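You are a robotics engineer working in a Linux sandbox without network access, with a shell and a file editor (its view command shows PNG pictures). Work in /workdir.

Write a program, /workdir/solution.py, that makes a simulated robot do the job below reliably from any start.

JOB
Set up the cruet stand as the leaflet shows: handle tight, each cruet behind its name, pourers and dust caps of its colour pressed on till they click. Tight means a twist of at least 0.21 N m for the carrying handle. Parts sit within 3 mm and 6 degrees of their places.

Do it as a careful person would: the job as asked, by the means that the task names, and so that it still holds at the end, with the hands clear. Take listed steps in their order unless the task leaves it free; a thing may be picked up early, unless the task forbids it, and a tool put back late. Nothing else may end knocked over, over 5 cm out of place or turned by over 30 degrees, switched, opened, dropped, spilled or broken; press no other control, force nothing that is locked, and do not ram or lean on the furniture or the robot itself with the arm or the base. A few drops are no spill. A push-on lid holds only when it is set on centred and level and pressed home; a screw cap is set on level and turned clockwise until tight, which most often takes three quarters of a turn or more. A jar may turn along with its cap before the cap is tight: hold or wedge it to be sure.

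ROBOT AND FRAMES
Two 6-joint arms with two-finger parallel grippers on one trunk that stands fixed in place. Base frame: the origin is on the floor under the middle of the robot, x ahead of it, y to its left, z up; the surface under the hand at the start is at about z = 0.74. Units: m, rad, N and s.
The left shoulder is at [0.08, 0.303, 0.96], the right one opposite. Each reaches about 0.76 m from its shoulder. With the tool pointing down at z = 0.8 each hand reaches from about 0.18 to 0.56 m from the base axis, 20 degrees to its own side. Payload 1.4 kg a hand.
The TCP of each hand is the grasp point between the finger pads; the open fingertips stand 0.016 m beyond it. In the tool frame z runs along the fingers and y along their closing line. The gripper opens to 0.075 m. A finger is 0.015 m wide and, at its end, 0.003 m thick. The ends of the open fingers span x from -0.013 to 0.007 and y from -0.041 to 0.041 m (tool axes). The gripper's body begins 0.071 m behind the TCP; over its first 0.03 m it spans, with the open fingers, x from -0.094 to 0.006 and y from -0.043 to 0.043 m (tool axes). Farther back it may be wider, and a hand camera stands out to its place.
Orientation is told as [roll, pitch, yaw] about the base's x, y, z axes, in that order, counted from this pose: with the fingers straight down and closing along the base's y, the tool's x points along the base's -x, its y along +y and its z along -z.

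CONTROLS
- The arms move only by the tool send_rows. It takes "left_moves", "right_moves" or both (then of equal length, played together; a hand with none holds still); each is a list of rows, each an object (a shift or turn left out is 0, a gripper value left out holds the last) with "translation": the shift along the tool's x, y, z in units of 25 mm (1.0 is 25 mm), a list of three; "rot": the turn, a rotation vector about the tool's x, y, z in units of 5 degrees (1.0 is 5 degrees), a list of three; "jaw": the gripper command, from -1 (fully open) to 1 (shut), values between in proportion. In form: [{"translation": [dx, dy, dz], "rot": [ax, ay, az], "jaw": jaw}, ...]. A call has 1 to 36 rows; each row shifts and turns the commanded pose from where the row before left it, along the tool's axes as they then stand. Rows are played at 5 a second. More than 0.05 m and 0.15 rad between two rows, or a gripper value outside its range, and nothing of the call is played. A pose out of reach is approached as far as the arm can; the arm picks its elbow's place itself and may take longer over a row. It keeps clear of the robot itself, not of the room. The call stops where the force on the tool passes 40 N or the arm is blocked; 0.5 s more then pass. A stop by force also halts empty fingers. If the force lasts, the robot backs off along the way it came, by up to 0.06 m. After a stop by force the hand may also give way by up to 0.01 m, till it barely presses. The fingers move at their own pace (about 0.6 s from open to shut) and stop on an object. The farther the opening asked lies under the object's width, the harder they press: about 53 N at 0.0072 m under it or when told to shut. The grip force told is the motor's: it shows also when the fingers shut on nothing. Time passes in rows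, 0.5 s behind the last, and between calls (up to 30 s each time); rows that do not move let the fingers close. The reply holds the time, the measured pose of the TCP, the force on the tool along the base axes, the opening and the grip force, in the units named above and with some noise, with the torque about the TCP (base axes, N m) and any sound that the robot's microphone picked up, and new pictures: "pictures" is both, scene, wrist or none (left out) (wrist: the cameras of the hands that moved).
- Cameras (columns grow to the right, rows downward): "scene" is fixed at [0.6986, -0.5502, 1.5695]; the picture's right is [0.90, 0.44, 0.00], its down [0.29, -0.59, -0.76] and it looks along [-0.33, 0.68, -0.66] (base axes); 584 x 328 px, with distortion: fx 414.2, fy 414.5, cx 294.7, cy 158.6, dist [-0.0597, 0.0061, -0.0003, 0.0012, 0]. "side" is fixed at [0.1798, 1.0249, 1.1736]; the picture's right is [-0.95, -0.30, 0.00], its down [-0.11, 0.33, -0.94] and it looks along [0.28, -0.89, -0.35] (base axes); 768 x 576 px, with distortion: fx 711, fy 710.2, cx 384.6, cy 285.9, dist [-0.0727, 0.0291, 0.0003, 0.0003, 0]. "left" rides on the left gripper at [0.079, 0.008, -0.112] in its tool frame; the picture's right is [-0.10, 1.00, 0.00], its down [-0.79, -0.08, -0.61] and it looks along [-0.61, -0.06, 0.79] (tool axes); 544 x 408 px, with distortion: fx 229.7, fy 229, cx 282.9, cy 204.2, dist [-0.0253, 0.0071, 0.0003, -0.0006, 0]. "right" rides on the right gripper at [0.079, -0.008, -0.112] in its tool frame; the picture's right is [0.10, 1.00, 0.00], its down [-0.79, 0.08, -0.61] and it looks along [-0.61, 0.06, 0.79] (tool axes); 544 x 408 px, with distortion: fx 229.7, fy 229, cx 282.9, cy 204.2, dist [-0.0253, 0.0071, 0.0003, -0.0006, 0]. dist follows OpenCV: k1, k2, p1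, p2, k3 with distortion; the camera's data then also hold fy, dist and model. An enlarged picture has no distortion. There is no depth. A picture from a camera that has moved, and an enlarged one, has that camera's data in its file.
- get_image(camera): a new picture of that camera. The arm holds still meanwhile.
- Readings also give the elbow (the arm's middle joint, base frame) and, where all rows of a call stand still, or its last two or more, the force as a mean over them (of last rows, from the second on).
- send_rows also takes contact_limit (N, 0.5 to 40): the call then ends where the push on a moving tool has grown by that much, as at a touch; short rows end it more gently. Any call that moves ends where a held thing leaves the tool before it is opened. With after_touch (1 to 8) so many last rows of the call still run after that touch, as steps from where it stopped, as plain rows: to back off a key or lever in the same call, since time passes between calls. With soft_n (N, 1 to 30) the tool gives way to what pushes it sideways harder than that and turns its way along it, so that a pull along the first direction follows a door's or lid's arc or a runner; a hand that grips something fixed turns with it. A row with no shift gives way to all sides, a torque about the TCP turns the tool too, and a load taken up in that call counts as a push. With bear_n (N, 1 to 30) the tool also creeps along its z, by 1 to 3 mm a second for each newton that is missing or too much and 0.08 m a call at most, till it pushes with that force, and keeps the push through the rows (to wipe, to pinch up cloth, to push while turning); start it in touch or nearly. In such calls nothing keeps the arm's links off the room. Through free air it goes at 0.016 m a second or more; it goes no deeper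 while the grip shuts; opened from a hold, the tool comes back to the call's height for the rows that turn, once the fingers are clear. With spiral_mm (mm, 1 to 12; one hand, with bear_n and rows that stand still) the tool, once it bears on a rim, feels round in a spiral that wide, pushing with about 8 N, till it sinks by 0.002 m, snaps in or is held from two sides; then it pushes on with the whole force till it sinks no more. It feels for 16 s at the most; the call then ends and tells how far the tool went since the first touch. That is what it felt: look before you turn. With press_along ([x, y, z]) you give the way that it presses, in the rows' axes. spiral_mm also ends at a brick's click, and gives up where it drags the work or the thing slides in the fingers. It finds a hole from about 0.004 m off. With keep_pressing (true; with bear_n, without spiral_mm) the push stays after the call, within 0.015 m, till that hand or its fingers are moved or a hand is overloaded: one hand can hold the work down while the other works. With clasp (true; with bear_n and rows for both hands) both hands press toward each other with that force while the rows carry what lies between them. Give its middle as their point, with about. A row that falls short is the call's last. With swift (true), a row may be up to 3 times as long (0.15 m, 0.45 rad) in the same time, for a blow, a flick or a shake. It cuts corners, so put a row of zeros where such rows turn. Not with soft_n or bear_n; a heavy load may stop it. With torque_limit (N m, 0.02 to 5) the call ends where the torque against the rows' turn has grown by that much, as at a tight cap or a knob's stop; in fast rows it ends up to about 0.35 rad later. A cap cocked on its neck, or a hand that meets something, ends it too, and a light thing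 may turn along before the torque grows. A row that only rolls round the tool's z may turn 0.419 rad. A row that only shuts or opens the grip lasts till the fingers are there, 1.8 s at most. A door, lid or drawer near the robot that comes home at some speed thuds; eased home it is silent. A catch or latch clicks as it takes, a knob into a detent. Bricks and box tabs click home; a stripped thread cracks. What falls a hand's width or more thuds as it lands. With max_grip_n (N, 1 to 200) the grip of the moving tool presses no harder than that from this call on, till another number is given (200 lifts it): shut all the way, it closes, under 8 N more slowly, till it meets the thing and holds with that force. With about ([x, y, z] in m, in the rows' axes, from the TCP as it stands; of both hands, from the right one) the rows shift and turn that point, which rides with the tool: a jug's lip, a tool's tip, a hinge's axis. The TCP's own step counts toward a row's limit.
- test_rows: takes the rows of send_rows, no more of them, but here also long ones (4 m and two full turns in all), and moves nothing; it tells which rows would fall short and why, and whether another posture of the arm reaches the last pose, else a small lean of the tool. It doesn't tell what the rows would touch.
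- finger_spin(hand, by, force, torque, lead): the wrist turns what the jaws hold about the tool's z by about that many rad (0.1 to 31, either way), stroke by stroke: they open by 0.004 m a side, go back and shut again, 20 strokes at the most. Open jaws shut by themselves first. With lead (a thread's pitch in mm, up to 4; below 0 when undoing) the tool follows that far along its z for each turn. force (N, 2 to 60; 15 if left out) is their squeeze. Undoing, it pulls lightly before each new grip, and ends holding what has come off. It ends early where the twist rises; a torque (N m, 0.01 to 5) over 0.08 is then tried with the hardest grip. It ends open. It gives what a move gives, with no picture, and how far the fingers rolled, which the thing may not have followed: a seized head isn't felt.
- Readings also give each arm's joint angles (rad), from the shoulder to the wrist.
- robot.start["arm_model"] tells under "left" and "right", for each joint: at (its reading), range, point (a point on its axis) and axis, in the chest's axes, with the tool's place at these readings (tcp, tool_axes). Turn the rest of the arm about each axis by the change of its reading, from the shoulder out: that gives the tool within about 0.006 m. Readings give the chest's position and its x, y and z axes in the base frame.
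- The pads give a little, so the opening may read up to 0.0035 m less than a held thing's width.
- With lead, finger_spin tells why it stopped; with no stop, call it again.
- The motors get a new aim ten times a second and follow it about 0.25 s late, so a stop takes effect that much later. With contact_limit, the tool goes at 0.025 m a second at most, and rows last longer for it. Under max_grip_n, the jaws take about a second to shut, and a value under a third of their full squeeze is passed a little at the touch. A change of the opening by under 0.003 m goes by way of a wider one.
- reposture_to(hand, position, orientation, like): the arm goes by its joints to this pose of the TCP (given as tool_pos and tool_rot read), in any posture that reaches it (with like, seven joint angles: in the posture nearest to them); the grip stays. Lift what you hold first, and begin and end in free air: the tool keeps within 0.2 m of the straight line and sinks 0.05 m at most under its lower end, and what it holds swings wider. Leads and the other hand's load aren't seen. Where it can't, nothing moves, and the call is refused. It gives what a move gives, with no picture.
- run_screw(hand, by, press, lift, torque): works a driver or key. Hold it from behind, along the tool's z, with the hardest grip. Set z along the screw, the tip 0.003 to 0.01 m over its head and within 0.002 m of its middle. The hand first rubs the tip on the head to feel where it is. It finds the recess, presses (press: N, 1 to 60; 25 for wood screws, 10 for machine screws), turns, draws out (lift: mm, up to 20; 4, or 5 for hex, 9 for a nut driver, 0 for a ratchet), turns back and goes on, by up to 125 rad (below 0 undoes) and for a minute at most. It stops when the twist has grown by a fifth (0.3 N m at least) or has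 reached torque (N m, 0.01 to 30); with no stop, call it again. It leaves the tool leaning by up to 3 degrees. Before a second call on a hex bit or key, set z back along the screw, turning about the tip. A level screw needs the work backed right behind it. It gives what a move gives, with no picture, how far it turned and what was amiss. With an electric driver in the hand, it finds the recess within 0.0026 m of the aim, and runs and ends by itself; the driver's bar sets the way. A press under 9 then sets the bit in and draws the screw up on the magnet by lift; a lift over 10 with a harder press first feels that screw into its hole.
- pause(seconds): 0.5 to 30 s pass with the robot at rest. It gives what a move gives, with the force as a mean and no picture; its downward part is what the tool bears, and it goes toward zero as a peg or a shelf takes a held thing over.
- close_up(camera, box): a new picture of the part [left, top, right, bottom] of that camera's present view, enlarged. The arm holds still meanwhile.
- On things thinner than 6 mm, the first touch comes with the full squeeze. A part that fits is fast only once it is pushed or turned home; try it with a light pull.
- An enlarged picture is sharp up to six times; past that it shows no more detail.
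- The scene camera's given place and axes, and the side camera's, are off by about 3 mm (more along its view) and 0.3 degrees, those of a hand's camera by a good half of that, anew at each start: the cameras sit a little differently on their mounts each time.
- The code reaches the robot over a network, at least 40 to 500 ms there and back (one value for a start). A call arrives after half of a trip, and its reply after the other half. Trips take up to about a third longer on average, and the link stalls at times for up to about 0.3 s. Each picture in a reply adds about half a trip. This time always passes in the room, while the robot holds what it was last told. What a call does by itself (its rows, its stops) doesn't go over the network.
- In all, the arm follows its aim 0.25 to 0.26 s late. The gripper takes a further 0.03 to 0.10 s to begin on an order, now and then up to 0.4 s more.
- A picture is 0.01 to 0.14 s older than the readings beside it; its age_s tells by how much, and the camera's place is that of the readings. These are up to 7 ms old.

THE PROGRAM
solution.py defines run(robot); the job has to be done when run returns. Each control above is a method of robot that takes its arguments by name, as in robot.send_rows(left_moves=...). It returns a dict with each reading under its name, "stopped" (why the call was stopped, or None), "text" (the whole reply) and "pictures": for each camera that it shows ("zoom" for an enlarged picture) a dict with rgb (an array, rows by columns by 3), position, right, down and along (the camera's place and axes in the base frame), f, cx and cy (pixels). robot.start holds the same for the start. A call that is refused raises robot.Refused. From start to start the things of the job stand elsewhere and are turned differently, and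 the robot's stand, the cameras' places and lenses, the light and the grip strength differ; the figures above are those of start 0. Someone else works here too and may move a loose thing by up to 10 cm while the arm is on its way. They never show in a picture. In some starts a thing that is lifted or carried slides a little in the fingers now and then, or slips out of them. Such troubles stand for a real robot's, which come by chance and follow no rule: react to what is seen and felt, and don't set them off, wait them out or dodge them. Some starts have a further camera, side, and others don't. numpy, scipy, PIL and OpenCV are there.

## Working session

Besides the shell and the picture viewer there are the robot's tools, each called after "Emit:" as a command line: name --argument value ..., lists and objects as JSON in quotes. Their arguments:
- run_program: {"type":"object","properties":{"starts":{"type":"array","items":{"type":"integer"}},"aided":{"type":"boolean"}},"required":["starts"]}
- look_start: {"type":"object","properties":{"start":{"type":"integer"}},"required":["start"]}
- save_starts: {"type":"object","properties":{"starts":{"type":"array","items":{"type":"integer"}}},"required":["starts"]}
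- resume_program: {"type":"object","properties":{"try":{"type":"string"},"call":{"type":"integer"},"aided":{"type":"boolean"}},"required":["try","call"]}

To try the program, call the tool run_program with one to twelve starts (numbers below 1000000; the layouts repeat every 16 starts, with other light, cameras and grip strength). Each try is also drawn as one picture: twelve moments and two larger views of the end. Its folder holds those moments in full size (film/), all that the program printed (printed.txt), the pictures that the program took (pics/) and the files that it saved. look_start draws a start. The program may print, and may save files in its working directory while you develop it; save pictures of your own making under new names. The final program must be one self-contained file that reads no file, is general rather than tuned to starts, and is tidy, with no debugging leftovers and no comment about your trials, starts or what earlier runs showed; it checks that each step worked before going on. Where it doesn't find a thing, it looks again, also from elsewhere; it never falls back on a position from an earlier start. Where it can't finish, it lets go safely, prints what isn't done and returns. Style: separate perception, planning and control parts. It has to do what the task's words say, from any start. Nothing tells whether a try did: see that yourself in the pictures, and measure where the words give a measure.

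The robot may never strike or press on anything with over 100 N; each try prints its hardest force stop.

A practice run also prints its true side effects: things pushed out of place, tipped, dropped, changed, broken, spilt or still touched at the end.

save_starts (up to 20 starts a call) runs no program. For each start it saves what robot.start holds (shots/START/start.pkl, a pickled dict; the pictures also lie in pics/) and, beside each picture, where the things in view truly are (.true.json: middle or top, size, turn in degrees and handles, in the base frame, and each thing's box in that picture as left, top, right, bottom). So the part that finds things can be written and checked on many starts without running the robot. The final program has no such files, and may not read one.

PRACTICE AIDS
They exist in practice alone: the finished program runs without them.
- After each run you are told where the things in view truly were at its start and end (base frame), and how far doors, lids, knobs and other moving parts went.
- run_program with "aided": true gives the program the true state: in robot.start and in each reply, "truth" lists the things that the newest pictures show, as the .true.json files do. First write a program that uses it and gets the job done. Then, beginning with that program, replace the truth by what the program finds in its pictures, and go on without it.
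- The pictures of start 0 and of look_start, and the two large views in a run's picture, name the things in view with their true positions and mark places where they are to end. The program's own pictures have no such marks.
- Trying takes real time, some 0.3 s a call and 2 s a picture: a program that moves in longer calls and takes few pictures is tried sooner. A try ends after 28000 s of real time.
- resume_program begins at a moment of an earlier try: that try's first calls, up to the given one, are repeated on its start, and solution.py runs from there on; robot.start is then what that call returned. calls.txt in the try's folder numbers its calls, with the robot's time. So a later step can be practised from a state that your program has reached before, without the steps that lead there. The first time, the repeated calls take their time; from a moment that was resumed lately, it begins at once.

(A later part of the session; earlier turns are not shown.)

```bash
cd /workdir && cat src/k_job.py src/l_job.py src/m_run.py
```

```text
# ======================================================================================
# The job: getting about and looking round
# ======================================================================================

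# Places high over the near edge of the table to look from: reach, turn toward the middle, tilt.
STATIONS = [(0.24, 0.3, 0.25), (0.3, 0.7, 0.15), (0.3, -0.2, 0.4), (0.2, 0.0, 0.1)]


class Scout:
    def __init__(self, world):
        self.world, self.rng = world, np.random.default_rng(0)

    def room(self, hand):
        return Room(hand, self.world.others(hand.load), hand.opening, hand.load, [hand.other.tool.pose])

    def travel(self, hand, goal):
        route = None if goal is None else plan_route(self.room(hand), hand.tool.pose, goal, self.rng)
        if route is None:
            raise Setback('the %s hand has no free way' % hand.name)
        for corner in route:
            hand.move(corner)

    def try_travel(self, hand, goal):
        """A journey that is worth making but that the job can do without."""
        route = None if goal is None else plan_route(self.room(hand), hand.tool.pose, goal, self.rng)
        for corner in route if route is not None and span(hand, hand.tool.pose, goal) > 0.01 else ():
            hand.move(corner)

    def make_way(self, hand, working_poses):
        self.try_travel(hand, plan_retreat(hand, working_poses))

    def go_to_stations(self, station):
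        reach, inward, tilt = station
        for hand in self.world.hands:
            azimuth = -np.sign(hand.root.position[1]) * inward
            if hand.load is None:
                self.try_travel(hand, pose_of(hand.root.position + rot_z(azimuth) @ (reach, 0, 0.06), tool_rotation(azimuth, tilt)))

    def find_base(self):
        """Finds the base in whichever camera shows it best; gives the views, placed relative to it."""
        world, base = self.world, self.world.base
        for station in STATIONS:
            self.go_to_stations(station)
            views = [world.wide_view(eye) for eye in world.eyes]
            found = {view: search([Evidence(view, [])], base.kind, base.kind.rests['standing'])[0] for view in views}
            for view in sorted(views, key=lambda view: -found[view][0]):
                if found[view][0] > GOOD_SCORE and base.lost:
                    base.put(None, found[view][1], spread((30, 30, 0.1), (0.05, 0.05, 5)))
                    base.lost = world.fit(view, view.eye.camera, [base]).get(base, 0) < GOOD_FIT
            if not base.lost:
                break
        else:
            raise Setback('the base is nowhere to be seen')
        views = [view for view in views if found[view][0] > GOOD_SCORE and world.sees(view.eye, base) or view.eye not in world.hands]
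        return {view: inverse(base.pose) @ view.eye.camera.pose for view in views}

    def survey(self):
        """Finds everything on the table, and meanwhile learns from the base how each arm truly stands."""
        world, base = self.world, self.world.base
        for hand in world.hands:
            fingers = carry(hand.tool.pose, [[0, y, z] for y in (-0.05, 0.05) for z in (-0.03, 0.02)])
            world.fit(world.enlarged_view(hand, hand.tool, fingers), hand.camera, [hand.tool])
        views = self.find_base()

        def find(names):
            for view, on_base in views.items():
                view.pose = base.pose @ on_base
            for name in names:
                world.find(world.parts[name], list(views))

        find(['leaflet', 'other leaflet'])
        for hand in world.hands:
            self.make_way(hand.other, [pose_of(base.position + UP * 0.22, tool_rotation(0, 0))])
            tried, measured = [hand.camera.position], sum(view.eye is hand for view in views)
            while measured < 3 and len(tried) < 6:
                self.try_travel(hand, plan_view(hand, base, world.others(), tried, lowest=0.94))
                tried.append(hand.camera.position)
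                if world.sees(hand, base):
                    views[world.wide_view(hand)] = inverse(base.pose) @ hand.camera.pose
                    measured += 1
        find(['leaflet', 'other leaflet', 'rack', *ORDER])
        self.look_round(fresh=False)

    def notice_moves(self, eyes):
        """Looks whether the loose things are still in their places; tells whether any is not."""
        world = self.world
        views = [world.wide_view(eye) for eye in eyes]
        moved = [part for part in world.others() if part.parent is None and 'leaflet' not in part.name and world.has_moved(part, views)]
        for part in moved:
            part.lost = True
        return bool(moved)

    def look_round(self, fresh=True):
        """Searches for all that is lost: from where the cameras are, then from one station after another."""
        world = self.world
        lost = lambda: [part for part in world.parts.values() if part.lost and 'leaflet' not in part.name]
        if fresh:
            self.notice_moves(world.eyes)
        for station in [None, *STATIONS]:
            if lost():
                if station is not None:
                    self.go_to_stations(station)
                views = [world.wide_view(eye) for eye in world.eyes]
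                for part in lost():
                    world.find_again(part, views)


# ======================================================================================
# The job: taking each part and seating it
# ======================================================================================

TRIES, MAX_STROKES = 8, 40
SEATED_TWIST, TIGHT_TWIST = 0.25, 0.42
NO_PUSH = np.zeros(6)


def turned_about(axis, angle, pose):
    return pose_of(axis) @ spin(angle) @ pose_of(-axis) @ pose


class Job(Scout):
    def __init__(self, world):
        super().__init__(world)
        self.worker = None

    def tool_for(self, part, seat, height):
        return seat.target(part, height) @ inverse(part.local)

    def pick(self, part, hand, grasp, onward):
        """Takes a part; onward holds the tool's poses that are to follow."""
        world, kind = self.world, part.kind
        self.make_way(hand.other, [part.pose @ grasp, *onward])
        hand.grip(approach_opening(kind))
        self.travel(hand, plan_overlook(self.room(hand), backed_off(part.pose @ grasp, HOVER)))
        if self.notice_moves([hand]):
            raise Setback('something has been moved')
        self.worker = hand
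        self.travel(hand, backed_off(part.pose @ grasp, HOVER))
        for distance in (0.015, 0.0):
            part.loosen(spread((2, 2, 0.1), (0.1, 0.1, 1)) if lean_of(part.pose) < 0.5 else spread((2, 2, 0.5), 2))
            if not world.sees(hand, part):
                part.lost = True
                raise Setback('the %s is not where it was' % part.name)
            hand.move(backed_off(part.pose @ grasp, distance + 0.002), 0.01)
            hand.settle(backed_off(part.pose @ grasp, distance), GRIP_POINT, 1.5 * MM, 1.5 * MM, 1.5 * DEG, tries=3)
        part.origin, seated = part.pose, world.seats[part].engages(part)
        unsquared = step_between(inverse(grasp), inverse(hand.tool.pose) @ part.pose)
        self.close_on(hand, part)
        part.attach(hand.tool, nudged(inverse(grasp), unsquared * (1, 0, 1, 0, 1, 0)), spread((1.5, 0.7, 1.5), (1, 2.5, 1)))
        hand.load = part
        if not seated:
            hand.move(raised(hand.tool.pose, kind.lift), 0.005)
        if not world.track([hand], [part], part.skin)[part]:
            raise Setback('the %s does not show in the hand' % part.name)

    def close_on(self, hand, part):
        hand.grip(0)
        if not hand.grips(part):
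            raise Setback('the fingers did not close on the %s' % part.name)

    def watch(self, eyes, part, seat):
        """Measures a part against its seat."""
        world = self.world
        stand = [thing for thing in (world.base, world.parts['guard']) if thing is world.base or thing.rides_on(world.base)]
        points = np.vstack([part.skin, seat.mouth + 0.016 * np.array(list(product((-1, 1), repeat=3)))])
        seen = world.track(eyes, list(dict.fromkeys([part, seat.host, *stand])), points)
        if not seen[part] and part.parent is seat.host:
            part.lost = True
        if not seen[part] or len(eyes) > 1 and not seen[seat.host]:
            raise Setback('the %s or its seat does not show where it should' % part.name)

    def bring_over(self, hand, part, seat):
        """Holds the part over its seat, with the other hand's camera watching from the side."""
        for _ in range(3):
            held = part.local
            sides, _, cost = best_side(hand, part, inverse(held), seat, self.world.others(part))
            if not np.isfinite(cost):
                raise Setback('there is no room to seat the %s' % part.name)
            at_seat = seat.pose @ sides @ inverse(held)
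            self.make_way(hand.other, at_seat)
            self.travel(hand, raised(at_seat[0], seat.depth + LEAD_IN))
            self.try_travel(hand.other, plan_lookout(hand.other, seat, self.world.others(), at_seat))
            self.watch([hand, hand.other], part, seat)
            if span(hand, at_seat[0], seat.pose @ sides[0] @ inverse(part.local)) < 0.015:
                return

    def enter(self, hand, part, seat):
        """Gets the part's lower end into or onto its seat."""
        for _ in range(4):
            hand.settle(self.tool_for(part, seat, seat.depth + 0.007), carry(part.local, seat.tip), 1.5 * MM, 2.5 * MM, tries=2)
            self.watch([hand, hand.other], part, seat)
            tip = carry(part.local, seat.tip)
            hand.settle(self.tool_for(part, seat, seat.depth + 0.003), tip, 0.7 * MM, 1.5 * MM, 1.3 * DEG)
            hand.nudge(self.tool_for(part, seat, seat.depth - 0.006), tip, wrist=False, rows=3, pushes=NO_PUSH)
            for sway in (0, 1.5, 2.5):
                if seat.height(part) > seat.depth - 0.004:
                    hand.press(carry(hand.tool.pose, tip), 3, sway)
            if seat.engages(part):
                return
            hand.move(raised(hand.tool.pose, seat.depth + 0.007 - seat.height(part)), 0.005)
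        raise Setback('the %s does not go in' % part.name)

    def confirm_entry(self, hand, part, seat):
        self.watch([hand], part, seat)
        if not seat.engages(part):
            hand.move(raised(hand.tool.pose, max(seat.depth + 0.007 - seat.height(part), 0)), 0.005)
            raise Setback('the %s is not on its seat' % part.name)

    def bed(self, hand, part, seat):
        """Lowers the part and sways it down to the bottom."""
        for force, sway in ((4, 0), (5, 2), (7, 3), (9, 3.5)):
            hand.move(self.tool_for(part, seat, 0), 0.004, pushes=NO_PUSH)
            hand.press(part.position, force, sway)
            if seat.height(part) < 0.002 or force == 9:
                self.confirm_entry(hand, part, seat)
                if seat.height(part) < 0.002:
                    break

    def click(self, hand, part, seat):
        hand.move(self.tool_for(part, seat, 0), 0.004, pushes=NO_PUSH)
        for force, sway in ((8, 0), (13, 0), (18, 2), (24, 3)):
            if 'snap' not in hand.sounds:
                hand.press(part.position, force, sway)
        if 'snap' in hand.sounds:
            part.fast = True
        else:
            self.confirm_entry(hand, part, seat)

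    def screw(self, hand, part, seat):
        """Runs the handle down its thread, stroke by stroke, and tightens it."""
        start_height = (THREAD_START - HANDLE_SEAT) * MM
        hand.move(self.tool_for(part, seat, min(start_height, seat.height(part))), 0.004, pushes=NO_PUSH)
        hand.press(part.position, 4)
        self.confirm_entry(hand, part, seat)
        grasp = inverse(part.local)
        sides, stroke, _ = best_side(hand, part, grasp, seat, self.world.others(part))
        facing, hand.load = (seat.pose @ sides[0])[:3, :3], None
        part.put(seat.host, raised(seat.pose, min(start_height, seat.height(part))), spread((0.3, 0.3, 1), 0.5))
        start = lambda: pose_of(part.position, facing) @ grasp
        for count in range(MAX_STROKES):
            if abs(heading_of(hand, start()) - heading_of(hand, hand.tool.pose)) > 12 * DEG:
                self.swing_back(hand, part, start())
                part.loosen(spread((0, 0, 0.4), 0))
                seat.host.loosen(spread((1, 1, 0), (0, 0, 1)))
                if count % 2:
                    self.watch([hand], part, seat)
                hand.settle(start(), GRIP_POINT, 1.2 * MM, 1.5 * MM, 1.5 * DEG, tries=3)
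                self.close_on(hand, part)
            if self.turn(hand, part, max(stroke, 40 * DEG), 4, torque_limit=SEATED_TWIST) and self.tighten(hand, part):
                seat.host.loosen(spread((3, 3, 0), (0, 0, 5)))
                part.loosen(spread((0, 0, 1), 0))
                part.fast = True
                return
        raise Setback('the handle does not come tight')

    def swing_back(self, hand, part, start):
        hand.relax()
        hand.grip(part.kind.width + RELEASE_PLAY)
        back = heading_of(hand, hand.tool.pose) - heading_of(hand, start)
        angles = np.linspace(back, 0, int(abs(back) / 0.11) + 2)[1:]
        hand.drive(hand.angles_for(np.array([turned_about(part.position, angle, start) for angle in angles])))

    def turn(self, hand, part, angle, force, **limit):
        """Turns the gripped handle clockwise while pressing on it; tells whether the twist stopped that."""
        angles = np.linspace(0, -angle, int(angle / (5 * DEG)) + 2)[1:]
        path = hand.angles_for(np.array([turned_about(part.position, angle, hand.tool.pose) for angle in angles]))
        try:
            hand.drive(path, (0, 0, -force, 0, 0, 0), part.position, **limit)
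        except Setback as stop:
            if 'torque' not in str(stop):
                raise
            return True
        return False

    def tighten(self, hand, part):
        """Turns on in small steps until the twist shows that the handle is tight, or that it still runs free."""
        for step in range(7):
            self.turn(hand, part, 4.9 * DEG, 8)
            twist = hand.twist(part.position)
            if twist > TIGHT_TWIST or step >= 2 and twist < 0.17:
                break
        return twist > (TIGHT_TWIST if step < 6 else 0.33)

    def let_go(self, hand, part, host):
        hand.relax()
        if hand.load is part:
            part.put(host, part.pose, spread(1, 1.5))
        hand.load = self.worker = None
        hand.grip(min(part.kind.width + RELEASE_PLAY, MAX_OPENING))
        hand.move(backed_off(hand.tool.pose, HOVER), 0.008)

    def insert(self, hand, part, seat):
        hand.sounds = ''
        if not seat.engages(part):
            self.bring_over(hand, part, seat)
            self.enter(hand, part, seat)
        (self.screw if seat.screwed else self.click if seat.clicks else self.bed)(hand, part, seat)
        self.let_go(hand, part, seat.host)
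        self.watch([hand, hand.other], part, seat)

    def set_down(self, hand, part, pose):
        """Puts the held part down in a free place."""
        place = spare_seat(self.world.base, part, pose)
        sides, _, _ = best_side(hand, part, inverse(part.local), place, self.world.others(part))
        goal = pose @ sides[0] @ inverse(part.local)
        self.make_way(hand.other, [goal])
        self.travel(hand, raised(goal, part.kind.lift))
        hand.settle(raised(goal, part.kind.lift), GRIP_POINT, MM, 2 * MM)
        hand.move(goal, 0.004, pushes=NO_PUSH)
        hand.press(hand.tool.position, 2)
        self.let_go(hand, part, None)
        part.lost = True

    def take(self, part, seat):
        """Picks a part up for its seat; if it lies awkwardly for that, it is first put down better."""
        world = self.world
        plan = plan_transfer(world.hands, part, seat, world.others(part))
        if plan is not None:
            return self.pick(part, *plan)
        detour = plan_detour(world.hands, part, seat, world.base, world.others(part))
        if detour is None:
            raise Setback('the %s cannot be reached' % part.name)
        self.pick(part, *detour[1])
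        self.set_down(self.worker, part, detour[0])
        raise Setback('the %s has been put down anew' % part.name)

    def recover(self, part, put_back):
        """Frees the hand that was at work, unless it still holds its part and is to try again."""
        hand = self.worker
        if hand is not None and hand.load is not None:
            hand.relax()
            if not hand.grips(part):
                part.attach(None, part.pose, FALLEN)
                part.lost, hand.load = True, None
            elif put_back and self.world.seats[part].engages(part):
                self.let_go(hand, part, self.world.seats[part].host)
            elif put_back:
                self.set_down(hand, part, part.origin)
        if self.worker is not None and hand.load is None:
            self.let_go(hand, part, None)

    def mount(self, part):
        """Brings a part home, whatever state it is in."""
        world, seat, failures = self.world, self.world.seats[part], 0
        for tried in range(TRIES + 1):
            if seat.holds(part, (2.5 if tried in (1, 2) else 5.5) * DEG):
                return
            try:
                if failures:
                    self.recover(part, put_back=failures % 3 == 0)
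                if failures or part.lost:
                    self.look_round()
                if tried == TRIES or part.lost or seat.host.lost:
                    break
                if not seat.holds(part, 2.5 * DEG):
                    if self.worker is None:
                        self.take(part, seat)
                    self.insert(self.worker, part, seat)
            except Setback as setback:
                print('%s: %s' % (part.name, setback))
                failures += 1
        self.recover(part, put_back=True)

    def inspect(self):
        """Draws both hands back and measures the whole stand; gives the parts that are not home."""
        world = self.world
        self.go_to_stations(STATIONS[0])
        mounted = [part for part in world.others() if part.rides_on(world.base)]
        if mounted:
            points = np.vstack([part.skin for part in (world.base, *mounted)])
            for part, seen in world.track(world.eyes, [world.base, *mounted], points).items():
                part.lost = seen is False
        return [part for part, seat in world.seats.items() if not seat.holds(part, 5.5 * DEG)]

    def assemble(self):
        for part in self.world.seats:
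            self.mount(part)
            if not self.world.seats[part].holds(part, 5.5 * DEG):
                return


def run(robot):
    job = Job(World(robot))
    try:
        job.survey()
        for _ in range(2):
            job.assemble()
            if not job.inspect():
                break
    except Setback as setback:
        print('Stopped: %s.' % setback)
    undone = [part.name for part, seat in job.world.seats.items() if not seat.holds(part, 5.5 * DEG)]
    print('Not done: %s.' % ', '.join(undone) if undone else 'The cruet stand is set up.')
```

```bash
cd /workdir && cat src/dev.py src/full.py; cat tools/lib.py tools/ed.py tools/planoff.py; ls runs tools
```

```text
# ---------------------------------------------------------------- development harness
import pickle, time, os, sys, traceback
np.set_printoptions(precision=2,suppress=True,linewidth=220)
class Rec:
    def __init__(s,robot): s.r=robot; s.log=[('start',{},robot.start)]; s.last=robot.start; s.Refused=robot.Refused; s.start=robot.start; s.truth={}; s.note(robot.start)
    def note(s,r):
        for t in r.get('truth') or []: s.truth[t['name']]=t
    def __getattr__(s,n):
        def f(**k):
            t0=time.time(); r=getattr(s.r,n)(**k); r['real']=(t0,time.time()); s.log.append((n,k,r)); s.note(r)
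            if 'left_tool_pos' in r: s.last=r
            return r
        return f
    def dump(s): pickle.dump(s.log,open('log.pkl','wb')); pickle.dump(META,open('meta.pkl','wb'))
DBG=None
def dbg(*a):
    if DBG: print(f'[{len(RB.log)-1}]',*a,file=DBG,flush=True)
def harness(main):
    def run(robot):
        global DBG,RB
        RB=Rec(robot); DBG=open('dbg.txt','w'); os.makedirs('fit',exist_ok=True)
        try: main(RB)
        finally: RB.dump()
    return run
def overlay(view,sets):
    im=view.rgb.astype(np.uint8).copy()
    for e in sets:
        for p,m,s in zip(e.outline.pixels,e.misfit,e.score):
            cv2.circle(im,(int(p[0]*16),int(p[1]*16)),14,(0,255,255) if abs(m)<1.5 and s>.1 else (255,0,255),-1,cv2.LINE_AA,4)
    return im
def save_fit(view,tag=''):
    if DBG: cv2.imwrite(f'fit/{len(RB.log)-1:04d}{tag}.jpg',overlay(view,getattr(view,'edge_sets',[]))[:,:,::-1])
TRUE_NAMES={'base':'marble base','rack':'peg block','leaflet':'leaflet','other leaflet':'leaflet','guard':'walnut guard','handle':'carrying handle','green cruet':'oil cruet','red cruet':'vinegar cruet','green pourer':'green pourer','red pourer':'red pourer','green cap':'green dust cap','red cap':'red dust cap'}
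def truth_pose(T,n):
    t=T.get(TRUE_NAMES[n])
    if t is None: return None
    x,y,z=t['centre']; R=rot_z(t['yaw']*DEG)
    if n=='base': return pose_of([x,y,.74],R)@pose_of([0,.0091,0])
    if n=='leaflet': return pose_of([x,y,.74],R)@pose_of([0,-.0965,0])
    return pose_of([x,y,z-KINDS[n].shape.middle[2]],R)
def spy():
    fit0=World.fit
    nm=lambda b:getattr(b,'name','fingers')
    def fit(self,view,camera,bodies,*a,**k):
        pre=[inverse(camera.pose)@b.pose for b in bodies]; c0=camera.pose
        q=fit0(self,view,camera,bodies,*a,**k)
        eye=[e.name for e in self.eyes if e.camera is camera][0]
        dbg('   fit',eye,' '.join(f'{nm(b)} {q.get(b,-1):.2f} {np.round(c0[:3,:3]@step_between(p,inverse(camera.pose)@b.pose)[:3]*1000,1)}' for b,p in zip(bodies,pre)))
        save_fit(view)
        META[len(RB.log)-1]=dict(camera=camera.pose,bodies=[nm(b) for b in bodies],poses={n:p.pose for n,p in self.parts.items() if not p.lost},tools={h.name:(h.tool.pose,h.opening) for h in self.hands},q=[q.get(b,-1) for b in bodies])
        return q
    World.fit=fit
    def wrap_(cls,name,before=None,after=None):
        f0=getattr(cls,name)
        def f(self,*a,**k):
            if before: dbg(name,before(self,*a,**k))
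            r=f0(self,*a,**k)
            if after: dbg(name+' ->',after(self,r,*a,**k))
            return r
        setattr(cls,name,f)
    def where(part):
        tp=truth_pose(RB.truth,part.name)
        return f"{part.name} {'LOST' if part.lost else ''} {np.round(part.position,3)} lean {lean_of(part.pose)/DEG:.0f}"+('' if tp is None else f" err {np.round((carry(part.pose,part.shape.middle)-carry(tp,part.shape.middle))*1000,1)}")
    def state(part,seat): return f"{part.name} off {np.round(seat.offset(part)*1000,1)} turn {np.round(step_between(part.pose,seat.target(part,0))[3:]/DEG,1)} fast {part.fast} TRUE {true_offset(part,seat)}"
    wrap_(World,'find',after=lambda s,r,p,v:where(p))
    wrap_(World,'find_again',after=lambda s,r,p,v:where(p))
    wrap_(World,'choose',before=lambda s,p,riv,e:f"{p.name} {e.name} {[(np.round(x[:3,3],3).tolist(),round(lean_of(x)/DEG)) for x,_ in riv]}")
    wrap_(Scout,'notice_moves',after=lambda s,r,e:[p.name for p in s.world.parts.values() if p.lost])
    wrap_(Job,'mount',before=lambda s,p:'===== '+p.name,after=lambda s,r,p:RB.dump() or '')
    wrap_(Job,'pick',before=lambda s,p,h,g,o:f"{p.name} {h.name} tilt {np.pi-lean_of(g):.2f}",after=lambda s,r,p,h,g,o:f"w {h.opening}")
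    for n in ('bring_over','enter','bed','click','screw','insert','confirm_entry'): wrap_(Job,n,after=lambda s,r,h,p,seat:state(p,seat)+' '+h.sounds)
    wrap_(Hand,'press',after=lambda s,r,pt,f,sway=0:f"{f} {sway} F {s.reply[s.name+'_force']} {s.sounds} "+(state(s.load,WORLD.seats[s.load]) if s.load else ''))
    wrap_(Job,'turn',after=lambda s,r,h,p,a,f,**k:f"{a/DEG:.0f} stop {r} twist {h.twist(p.position):.2f} F {h.reply[h.name+'_force']} h {WORLD.seats[p].height(p)*1000:.1f} "+str([(t['centre'],t['yaw']) for t in (RB.truth.get(n) for n in ('carrying handle','marble base')) if t]))
    wrap_(Job,'recover',before=lambda s,p,put_back:put_back)
    wrap_(Job,'set_down',before=lambda s,h,p,pose:pose[:3,3])
    wrap_(Job,'inspect',after=lambda s,r:[p.name for p in r])
    init0=World.__init__
    def init(self,robot):
        global WORLD; WORLD=self; init0(self,robot)
    World.__init__=init
    i0=Setback.__init__
    def si(self,*a): i0(self,*a); dbg('SETBACK',*a)
    Setback.__init__=si
META={}
def true_offset(part,seat):
    T=RB.truth; t=T.get(TRUE_NAMES[part.name]); h=seat.host
    if t is None or TRUE_NAMES[h.name] not in T: return None
    hp=truth_pose(T,h.name)
    if h.name!='base': hp=pose_of(np.array(T[TRUE_NAMES[h.name]]['centre'])-h.pose[:3,:3]@h.shape.middle,h.pose[:3,:3])
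    return np.round((np.array(t['centre'])-carry(hp@seat.local,part.shape.middle))*1000,1).tolist(),t['tilt'],t['yaw']
final_run=run
def main(rb):
    spy(); final_run(rb)
run=harness(main)
from common import *
import sys,os,time
for f in sorted(glob.glob('/workdir/src/[a-z]_*.py')): exec(compile(open(f).read(),f,'exec'))
exec(open('/workdir/src/dev.py').read())
from types import SimpleNamespace as NS
def meta(run): return pickle.load(open(f'/workdir/runs/{run}/meta.pkl','rb'))
def truths(L):
    T={}; out=[]
    for n,k,r in L:
        T=dict(T)
        for t in r.get('truth') or []: T[t['name']]=t
        out.append(T)
    return out
def sub(p,pairs):
    p='/workdir/'+p; s=open(p).read()
    for a,b in pairs:
        assert s.count(a)>=1,(p,a); s=s.replace(a,b)
    open(p,'w').write(s)
def between(p,a,b,new):
    p='/workdir/'+p; s=open(p).read(); i=s.index(a); j=len(s) if b is None else s.index(b,i); open(p,'w').write(s[:i]+new+s[j:])
from lib import *
for s in map(int,sys.argv[1:]) if len(sys.argv)>1 else range(16):
    st=load(s); T=truth(s); W=World(NS(start=st)); t0=time.time()
    for n in KINDS:
        p=truth_pose(T,n)
        if p is not None: W.put(n,p)
    print('start',s,[n for n in KINDS if n not in W.parts])
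    def go(h,P):
        r=plan_route(Room(h,W.others(h.load),h.opening,h.load,[h.other.tool.pose]),h.tool.pose,P,W.rng); h.joints.read(h.angles_for(P)); return None if r is None else len(r)
    for n in ORDER:
        part=W.parts[n]; seat=W.seat_of(n); oth=W.others(part); r=plan_transfer(W.hands,part,seat,oth)
        if r is None: print('   ',n,'NONE')
        else:
            h,g,at=r; P=part.pose@g; pc=pick_costs(h,part,g,oth)[1]; sides,a,c=best_side(h,part,g,seat,oth)
            r0=go(h.other,plan_retreat(h.other,[P,*at]))
            h.opening=approach_opening(part.kind); r1=go(h,backed_off(P,HOVER)); h.joints.read(h.angles_for(raised(P,part.kind.lift))); h.opening=part.kind.width; h.load=part; part.attach(h.tool,inverse(g),spread(1,1)); r2=go(h,raised(at[0],seat.depth+LEAD_IN))
            lo=plan_lookout(h.other,seat,W.others(),at)
            if lo is None: print('NO LOOKOUT'); ang=0
            else: r0=(r0,go(h.other,lo)); ang=np.arccos(unit(h.other.camera.position-seat.mouth)@unit(h.camera.position-seat.mouth))/DEG
            gap=Room(h.other,[],.07,other_at=at).arm_gap(arm_balls(h.other,h.other.tool.pose[None]))[0]
            h.load=None; h.joints.read(h.angles_for(backed_off(at[0],HOVER)))
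            print(f'    {n:13s}{h.name:6s} tilt {np.pi-lean_of(g):.2f} pick az {heading_of(h,P)/DEG:4.0f} c {pc.min():.2f} | place az {heading_of(h,at[0])/DEG:4.0f} c {c:.2f} stroke {a/DEG:.0f} routes',r0,r1,r2,'lookout',h.other.tool.position,'d %.2f angle %.0f gap %.2f'%(norm(h.other.camera.position-seat.mouth),ang,gap))
        part.attach(seat.host,seat.local,spread(1,1))
    print('    ',round(time.time()-t0,1),'s')
runs:
002_start0
003_start2
004_start2
004_start6
004_start9
005_start5
006_start2
006_start5
007_start2
007_start6
008_start2
008_start6
009_start3
009_start6
010_start16
010_start17
010_start19
010_start20
010_start21
010_start27
010_start30
010_start31

tools:
a.py
cal.py
cal2.py
cal3.py
cmp.py
common.py
det0.py
det1.py
dims.py
ed.py
err.py
err2.py
err3.py
fing.py
fit0.py
fl.py
kin0.py
l2.py
l3.py
l4.py
lib.py
look5.py
look5b.py
pal.py
planoff.py
st.py
stiff.py
```

Emit:
run_program --starts '[1,2,4,7,9,12]' --aided true

```text
start 1: the program ran to its end; ended at 984 s after 548 calls; force stops 0; side effects: none; picture: runs/011_start1/film.png
truly, at the start (base frame, m): marble base middle [0.399, 0.166, 0.787], turned 47.0 degrees; walnut guard middle [0.376, -0.017, 0.746], turned -168.0 degrees; oil cruet middle [0.557, 0.09, 0.804], turned -79.0 degrees; vinegar cruet middle [0.569, 0.206, 0.804], turned -50.0 degrees; carrying handle middle [0.507, -0.267, 0.806], turned -115.0 degrees; green pourer middle [0.533, -0.212, 0.783], turned -115.0 degrees; green dust cap middle [0.42, -0.142, 0.751], turned -15.0 degrees; red pourer middle [0.557, -0.16, 0.783], turned -115.0 degrees; red dust cap middle [0.386, -0.222, 0.751], turned -103.0 degrees; long dark slat middle [0.325, -0.548, 0.749], turned -90.0 degrees; green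 name slat middle [0.38, -0.548, 0.749], turned -90.0 degrees; long dark slat middle [0.435, -0.548, 0.749], turned -90.0 degrees; long dark slat middle [0.49, -0.548, 0.749], turned -90.0 degrees; long pale slat middle [0.545, -0.548, 0.749], turned -90.0 degrees; floor board middle [0.325, -0.773, 0.747], turned -90.0 degrees; floor board middle [0.387, -0.773, 0.747], turned -90.0 degrees
truly, at the end (base frame, m): marble base middle [0.398, 0.167, 0.787], turned 47.0 degrees; walnut guard middle [0.392, 0.173, 0.816], turned -134.0 degrees; oil cruet middle [0.359, 0.139, 0.82], turned -33.0 degrees; vinegar cruet middle [0.423, 0.207, 0.82], turned -172.0 degrees; carrying handle middle [0.391, 0.173, 0.882], turned -38.0 degrees; green pourer middle [0.359, 0.139, 0.899], turned -53.0 degrees; green dust cap middle [0.359, 0.139, 0.927], turned -3.0 degrees; red pourer middle [0.423, 0.207, 0.899], turned -110.0 degrees; red dust cap middle [0.423, 0.207, 0.927], turned -106.0 degrees; peg block middle [0.529, -0.213, 0.754], turned -115.0 degrees; long dark slat middle [0.325, -0.548, 0.749], turned -90.0 degrees; green name slat middle [0.38, -0.548, 0.749], turned -90.0 degrees; long dark slat middle [0.435, -0.548, 0.749], turned -90.0 degrees
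red cap: something has been moved
The cruet stand is set up.

start 2: the program ran to its end; ended at 773 s after 513 calls; force stops 0; side effects: none; picture: runs/011_start2/film.png
truly, at the start (base frame, m): marble base middle [0.4, 0.064, 0.787], turned -90.0 degrees; walnut guard middle [0.28, 0.22, 0.746], turned -173.0 degrees; oil cruet middle [0.478, 0.227, 0.804], turned -35.0 degrees; vinegar cruet middle [0.288, 0.3, 0.804], turned 173.0 degrees; carrying handle middle [0.451, -0.207, 0.806], turned -93.0 degrees; green pourer middle [0.455, -0.147, 0.783], turned -93.0 degrees; green dust cap middle [0.306, 0.008, 0.751], turned -60.0 degrees; red pourer middle [0.458, -0.089, 0.783], turned -93.0 degrees; red dust cap middle [0.303, -0.106, 0.751], turned -87.0 degrees; peg block middle [0.454, -0.149, 0.754], turned -93.0 degrees; leaflet middle [0.642, 0.117, 0.873], turned -93.0 degrees
truly, at the end (base frame, m): marble base middle [0.4, 0.065, 0.787], turned -90.0 degrees; walnut guard middle [0.408, 0.065, 0.816], turned 89.0 degrees; oil cruet middle [0.409, 0.113, 0.82], turned -123.0 degrees; vinegar cruet middle [0.407, 0.017, 0.82], turned 163.0 degrees; carrying handle middle [0.409, 0.064, 0.882], turned -13.0 degrees; green pourer middle [0.409, 0.113, 0.899], turned -143.0 degrees; green dust cap middle [0.409, 0.113, 0.927], turned 70.0 degrees; red pourer middle [0.407, 0.017, 0.899], turned -3.0 degrees; red dust cap middle [0.407, 0.017, 0.927], turned -27.0 degrees; peg block middle [0.454, -0.149, 0.754], turned -93.0 degrees; long dark slat middle [0.275, -0.498, 0.749], turned -90.0 degrees; green name slat middle [0.33, -0.498, 0.749], turned -90.0 degrees; long dark slat middle [0.385, -0.498, 0.749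], turned -90.0 degrees; long dark slat middle [0.44, -0.498, 0.749], turned -90.0 degrees; leaflet middle [0.642, 0.117, 0.873], turned -93.0 degrees; long pale slat middle [0.495, -0.498, 0.749], turned -90.0 degrees
The cruet stand is set up.

start 4: the program ran to its end; ended at 666 s after 408 calls; force stops 0; side effects: none; picture: runs/011_start4/film.png
truly, at the start (base frame, m): marble base middle [0.269, 0.062, 0.787], turned 169.0 degrees; walnut guard middle [0.238, -0.159, 0.746], turned 65.0 degrees; oil cruet middle [0.436, 0.039, 0.804], turned -7.0 degrees; vinegar cruet middle [0.43, 0.157, 0.804], turned -85.0 degrees; carrying handle middle [0.42, -0.293, 0.806], turned -109.0 degrees; green pourer middle [0.439, -0.236, 0.783], turned -109.0 degrees; green dust cap middle [0.338, -0.06, 0.751], turned -118.0 degrees; red pourer middle [0.458, -0.181, 0.783], turned -109.0 degrees; red dust cap middle [0.329, -0.225, 0.751], turned -121.0 degrees; peg block middle [0.438, -0.238, 0.754], turned -109.0 degrees; long dark slat middle [0.335, -0.548, 0.749], turned -90.0 degrees; long dark slat middle [0.39, -0.548, 0.749], turned -90.0 degrees; green name slat middle [0.28, -0.548, 0.749], turned -90.0 degrees; leaflet middle [0.611, 0.14, 0.873], turned -87.0 degrees; long pale slat middle [0.445, -0.548, 0.749], turned -90.0 degrees; long dark slat middle [0.225, -0.548, 0.749], turned -90.0 degrees
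truly, at the end (base frame, m): marble base middle [0.27, 0.061, 0.787], turned 170.0 degrees; walnut guard middle [0.268, 0.052, 0.816], turned -11.0 degrees; oil cruet middle [0.314, 0.043, 0.82], turned -47.0 degrees; vinegar cruet middle [0.222, 0.06, 0.82], turned -95.0 degrees; carrying handle middle [0.269, 0.052, 0.882], turned -9.0 degrees; green pourer middle [0.314, 0.043, 0.899], turned -90.0 degrees; green dust cap middle [0.314, 0.043, 0.927], turned -98.0 degrees; red pourer middle [0.222, 0.06, 0.899], turned -119.0 degrees; red dust cap middle [0.222, 0.06, 0.927], turned -82.0 degrees; peg block middle [0.438, -0.238, 0.754], turned -109.0 degrees; leaflet middle [0.611, 0.14, 0.873], turned -87.0 degrees; green name slat middle [0.28, -0.548, 0.749], turned -90.0 degrees; long dark slat middle [0.335, -0.548, 0.749], turned -90.0 degrees; long dark slat middle [0.225, -0.548, 0.749], turned -90.0 degrees; long dark slat middle [0.39, -0.548, 0.749], turned -90.0 degrees; long pale slat middle [0.445, -0.548, 0.749], turned -90.0 degrees
red cruet: the red cruet or its seat does not show where it should
The cruet stand is set up.

start 7: the program ran to its end; ended at 789 s after 454 calls; force stops 0; side effects: none; picture: runs/011_start7/film.png
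truly, at the start (base frame, m): marble base middle [0.442, 0.072, 0.787], turned -18.0 degrees; walnut guard middle [0.283, 0.021, 0.746], turned 99.0 degrees; oil cruet middle [0.474, 0.234, 0.804], turned -123.0 degrees; vinegar cruet middle [0.55, 0.295, 0.804], turned 109.0 degrees; carrying handle middle [0.465, -0.195, 0.806], turned -105.0 degrees; green pourer middle [0.481, -0.137, 0.783], turned -105.0 degrees; green dust cap middle [0.355, -0.086, 0.751], turned -81.0 degrees; red pourer middle [0.496, -0.081, 0.783], turned -105.0 degrees; red dust cap middle [0.308, -0.164, 0.751], turned -129.0 degrees; peg block middle [0.48, -0.139, 0.754], turned -105.0 degrees; leaflet middle [0.677, 0.035, 0.873], turned -88.0 degrees; long dark slat middle [0.275, -0.498, 0.749], turned -90.0 degrees; green name slat middle [0.33, -0.498, 0.749], turned -90.0 degrees; long dark slat middle [0.385, -0.498, 0.749], turned -90.0 degrees
truly, at the end (base frame, m): marble base middle [0.442, 0.073, 0.787], turned -18.0 degrees; walnut guard middle [0.445, 0.081, 0.816], turned 163.0 degrees; oil cruet middle [0.4, 0.095, 0.82], turned -141.0 degrees; vinegar cruet middle [0.49, 0.066, 0.82], turned 83.0 degrees; carrying handle middle [0.445, 0.081, 0.882], turned -42.0 degrees; green pourer middle [0.4, 0.095, 0.899], turned -103.0 degrees; green dust cap middle [0.4, 0.095, 0.927], turned -47.0 degrees; red pourer middle [0.49, 0.066, 0.899], turned -70.0 degrees; red dust cap middle [0.49, 0.066, 0.927], turned -157.0 degrees; peg block middle [0.479, -0.139, 0.754], turned -106.0 degrees; long dark slat middle [0.275, -0.498, 0.749], turned -90.0 degrees; green name slat middle [0.33, -0.498, 0.749], turned -90.0 degrees; long dark slat middle [0.385, -0.498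, 0.749], turned -90.0 degrees; long dark slat middle [0.44, -0.498, 0.749], turned -90.0 degrees; long pale slat middle [0.495, -0.498, 0.749], turned -90.0 degrees
The cruet stand is set up.

start 9: the program ran to its end; ended at 1130 s after 811 calls; force stops 0; side effects: none; picture: runs/011_start9/film.png
truly, at the start (base frame, m): marble base middle [0.441, 0.074, 0.787], turned 120.0 degrees; walnut guard middle [0.299, 0.177, 0.746], turned 80.0 degrees; oil cruet middle [0.413, 0.256, 0.804], turned -18.0 degrees; vinegar cruet middle [0.402, 0.401, 0.804], turned -148.0 degrees; carrying handle middle [0.455, -0.212, 0.806], turned -85.0 degrees; green pourer middle [0.45, -0.152, 0.783], turned -85.0 degrees; green dust cap middle [0.337, -0.068, 0.751], turned -100.0 degrees; red pourer middle [0.445, -0.095, 0.783], turned -85.0 degrees; red dust cap middle [0.233, -0.058, 0.751], turned -29.0 degrees; peg block middle [0.45, -0.154, 0.754], turned -85.0 degrees; long dark slat middle [0.275, -0.498, 0.749], turned -90.0 degrees; green name slat middle [0.33, -0.498, 0.749], turned -90.0 degrees; long dark slat middle [0.385, -0.498, 0.749], turned -90.0 degrees; leaflet middle [0.66, 0.149, 0.873], turned -95.0 degrees; long dark slat middle [0.44, -0.498, 0.749], turned -90.0 degrees
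truly, at the end (base frame, m): marble base middle [0.441, 0.074, 0.787], turned 120.0 degrees; walnut guard middle [0.433, 0.07, 0.816], turned 120.0 degrees; oil cruet middle [0.457, 0.029, 0.82], turned 41.0 degrees; vinegar cruet middle [0.411, 0.11, 0.82], turned 148.0 degrees; carrying handle middle [0.433, 0.069, 0.882], turned -3.0 degrees; green pourer middle [0.457, 0.029, 0.899], turned 15.0 degrees; green dust cap middle [0.457, 0.029, 0.927], turned -20.0 degrees; red pourer middle [0.411, 0.11, 0.899], turned -124.0 degrees; red dust cap middle [0.233, -0.058, 0.751], turned -29.0 degrees; peg block middle [0.449, -0.155, 0.754], turned -85.0 degrees; long dark slat middle [0.275, -0.498, 0.749], turned -90.0 degrees; green name slat middle [0.33, -0.498, 0.749], turned -90.0 degrees; long dark slat middle [0.385, -0.498, 0.749], turned -90.0 degrees; long dark slat middle [0.44, -0.498, 0.749], turned -90.0 degrees; long pale slat middle [0.495, -0.498, 0.749], turned -90.0 degrees; leaflet middle [0.66, 0.149, 0.873], turned -95.0 degrees
guard: the left arm was stopped: stopped in row 1 (left hand): the held thing left the tool; the commanded pose is now the measured one
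red cap: the fingers did not close on the red cap
red cap: the fingers did not close on the red cap
red cap: the fingers did not close on the red cap
red cap: the fingers did not close on the red cap
red cap: the fingers did not close on the red cap
red cap: the fingers did not close on the red cap
red cap: the fingers did not close on the red cap
red cap: the fingers did not close on the red cap
red cap: the fingers did not close on the red cap
red cap: the fingers did not close on the red cap
red cap: the fingers did not close on the red cap
red cap: the fingers did not close on the red cap
red cap: the fingers did not close on the red cap
red cap: the fingers did not close on the red cap
red cap: the fingers did not close on the red cap
red cap: the fingers did not close on the red cap
Not done: red cap.

start 12: the program ran to its end; ended at 672 s after 424 calls; force stops 0; side effects: none; picture: runs/011_start12/film.png
truly, at the start (base frame, m): marble base middle [0.518, 0.106, 0.787], turned -78.0 degrees; walnut guard middle [0.337, 0.173, 0.746], turned -89.0 degrees; oil cruet middle [0.546, 0.3, 0.804], turned 148.0 degrees; vinegar cruet middle [0.43, 0.393, 0.804], turned 119.0 degrees; carrying handle middle [0.506, -0.188, 0.806], turned -109.0 degrees; green pourer middle [0.526, -0.131, 0.783], turned -109.0 degrees; green dust cap middle [0.426, -0.028, 0.751], turned -143.0 degrees; red pourer middle [0.545, -0.076, 0.783], turned -109.0 degrees; red dust cap middle [0.363, 0.0, 0.751], turned -90.0 degrees; long dark slat middle [0.325, -0.448, 0.749], turned -90.0 degrees; green name slat middle [0.38, -0.448, 0.749], turned -90.0 degrees; long dark slat middle [0.435, -0.448, 0.749], turned -90.0 degrees; long dark slat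 middle [0.49, -0.448, 0.749], turned -90.0 degrees; floor board middle [0.325, -0.673, 0.747], turned -90.0 degrees; floor board middle [0.387, -0.673, 0.747], turned -90.0 degrees; long pale slat middle [0.545, -0.448, 0.749], turned -90.0 degrees
truly, at the end (base frame, m): marble base middle [0.518, 0.106, 0.787], turned -78.0 degrees; walnut guard middle [0.528, 0.108, 0.816], turned -79.0 degrees; oil cruet middle [0.519, 0.154, 0.82], turned 70.0 degrees; vinegar cruet middle [0.537, 0.063, 0.82], turned 117.0 degrees; carrying handle middle [0.527, 0.108, 0.882], turned -21.0 degrees; green pourer middle [0.519, 0.154, 0.899], turned -138.0 degrees; green dust cap middle [0.519, 0.154, 0.927], turned -131.0 degrees; red pourer middle [0.537, 0.063, 0.899], turned -50.0 degrees; red dust cap middle [0.537, 0.063, 0.927], turned -129.0 degrees; long dark slat middle [0.325, -0.448, 0.749], turned -90.0 degrees; green name slat middle [0.38, -0.448, 0.749], turned -90.0 degrees; peg block middle [0.523, -0.132, 0.754], turned -109.0 degrees; long dark slat middle [0.435, -0.448, 0.749], turned -90.0 degrees; long dark slat middle [0.49, -0.448, 0.749], turned -90.0 degrees; long pale slat middle [0.545, -0.448, 0.749], turned -90.0 degrees; leaflet middle [0.698, 0.145, 0.873], turned -91.0 degrees
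handle: the handle or its seat does not show where it should
The cruet stand is set up.
```

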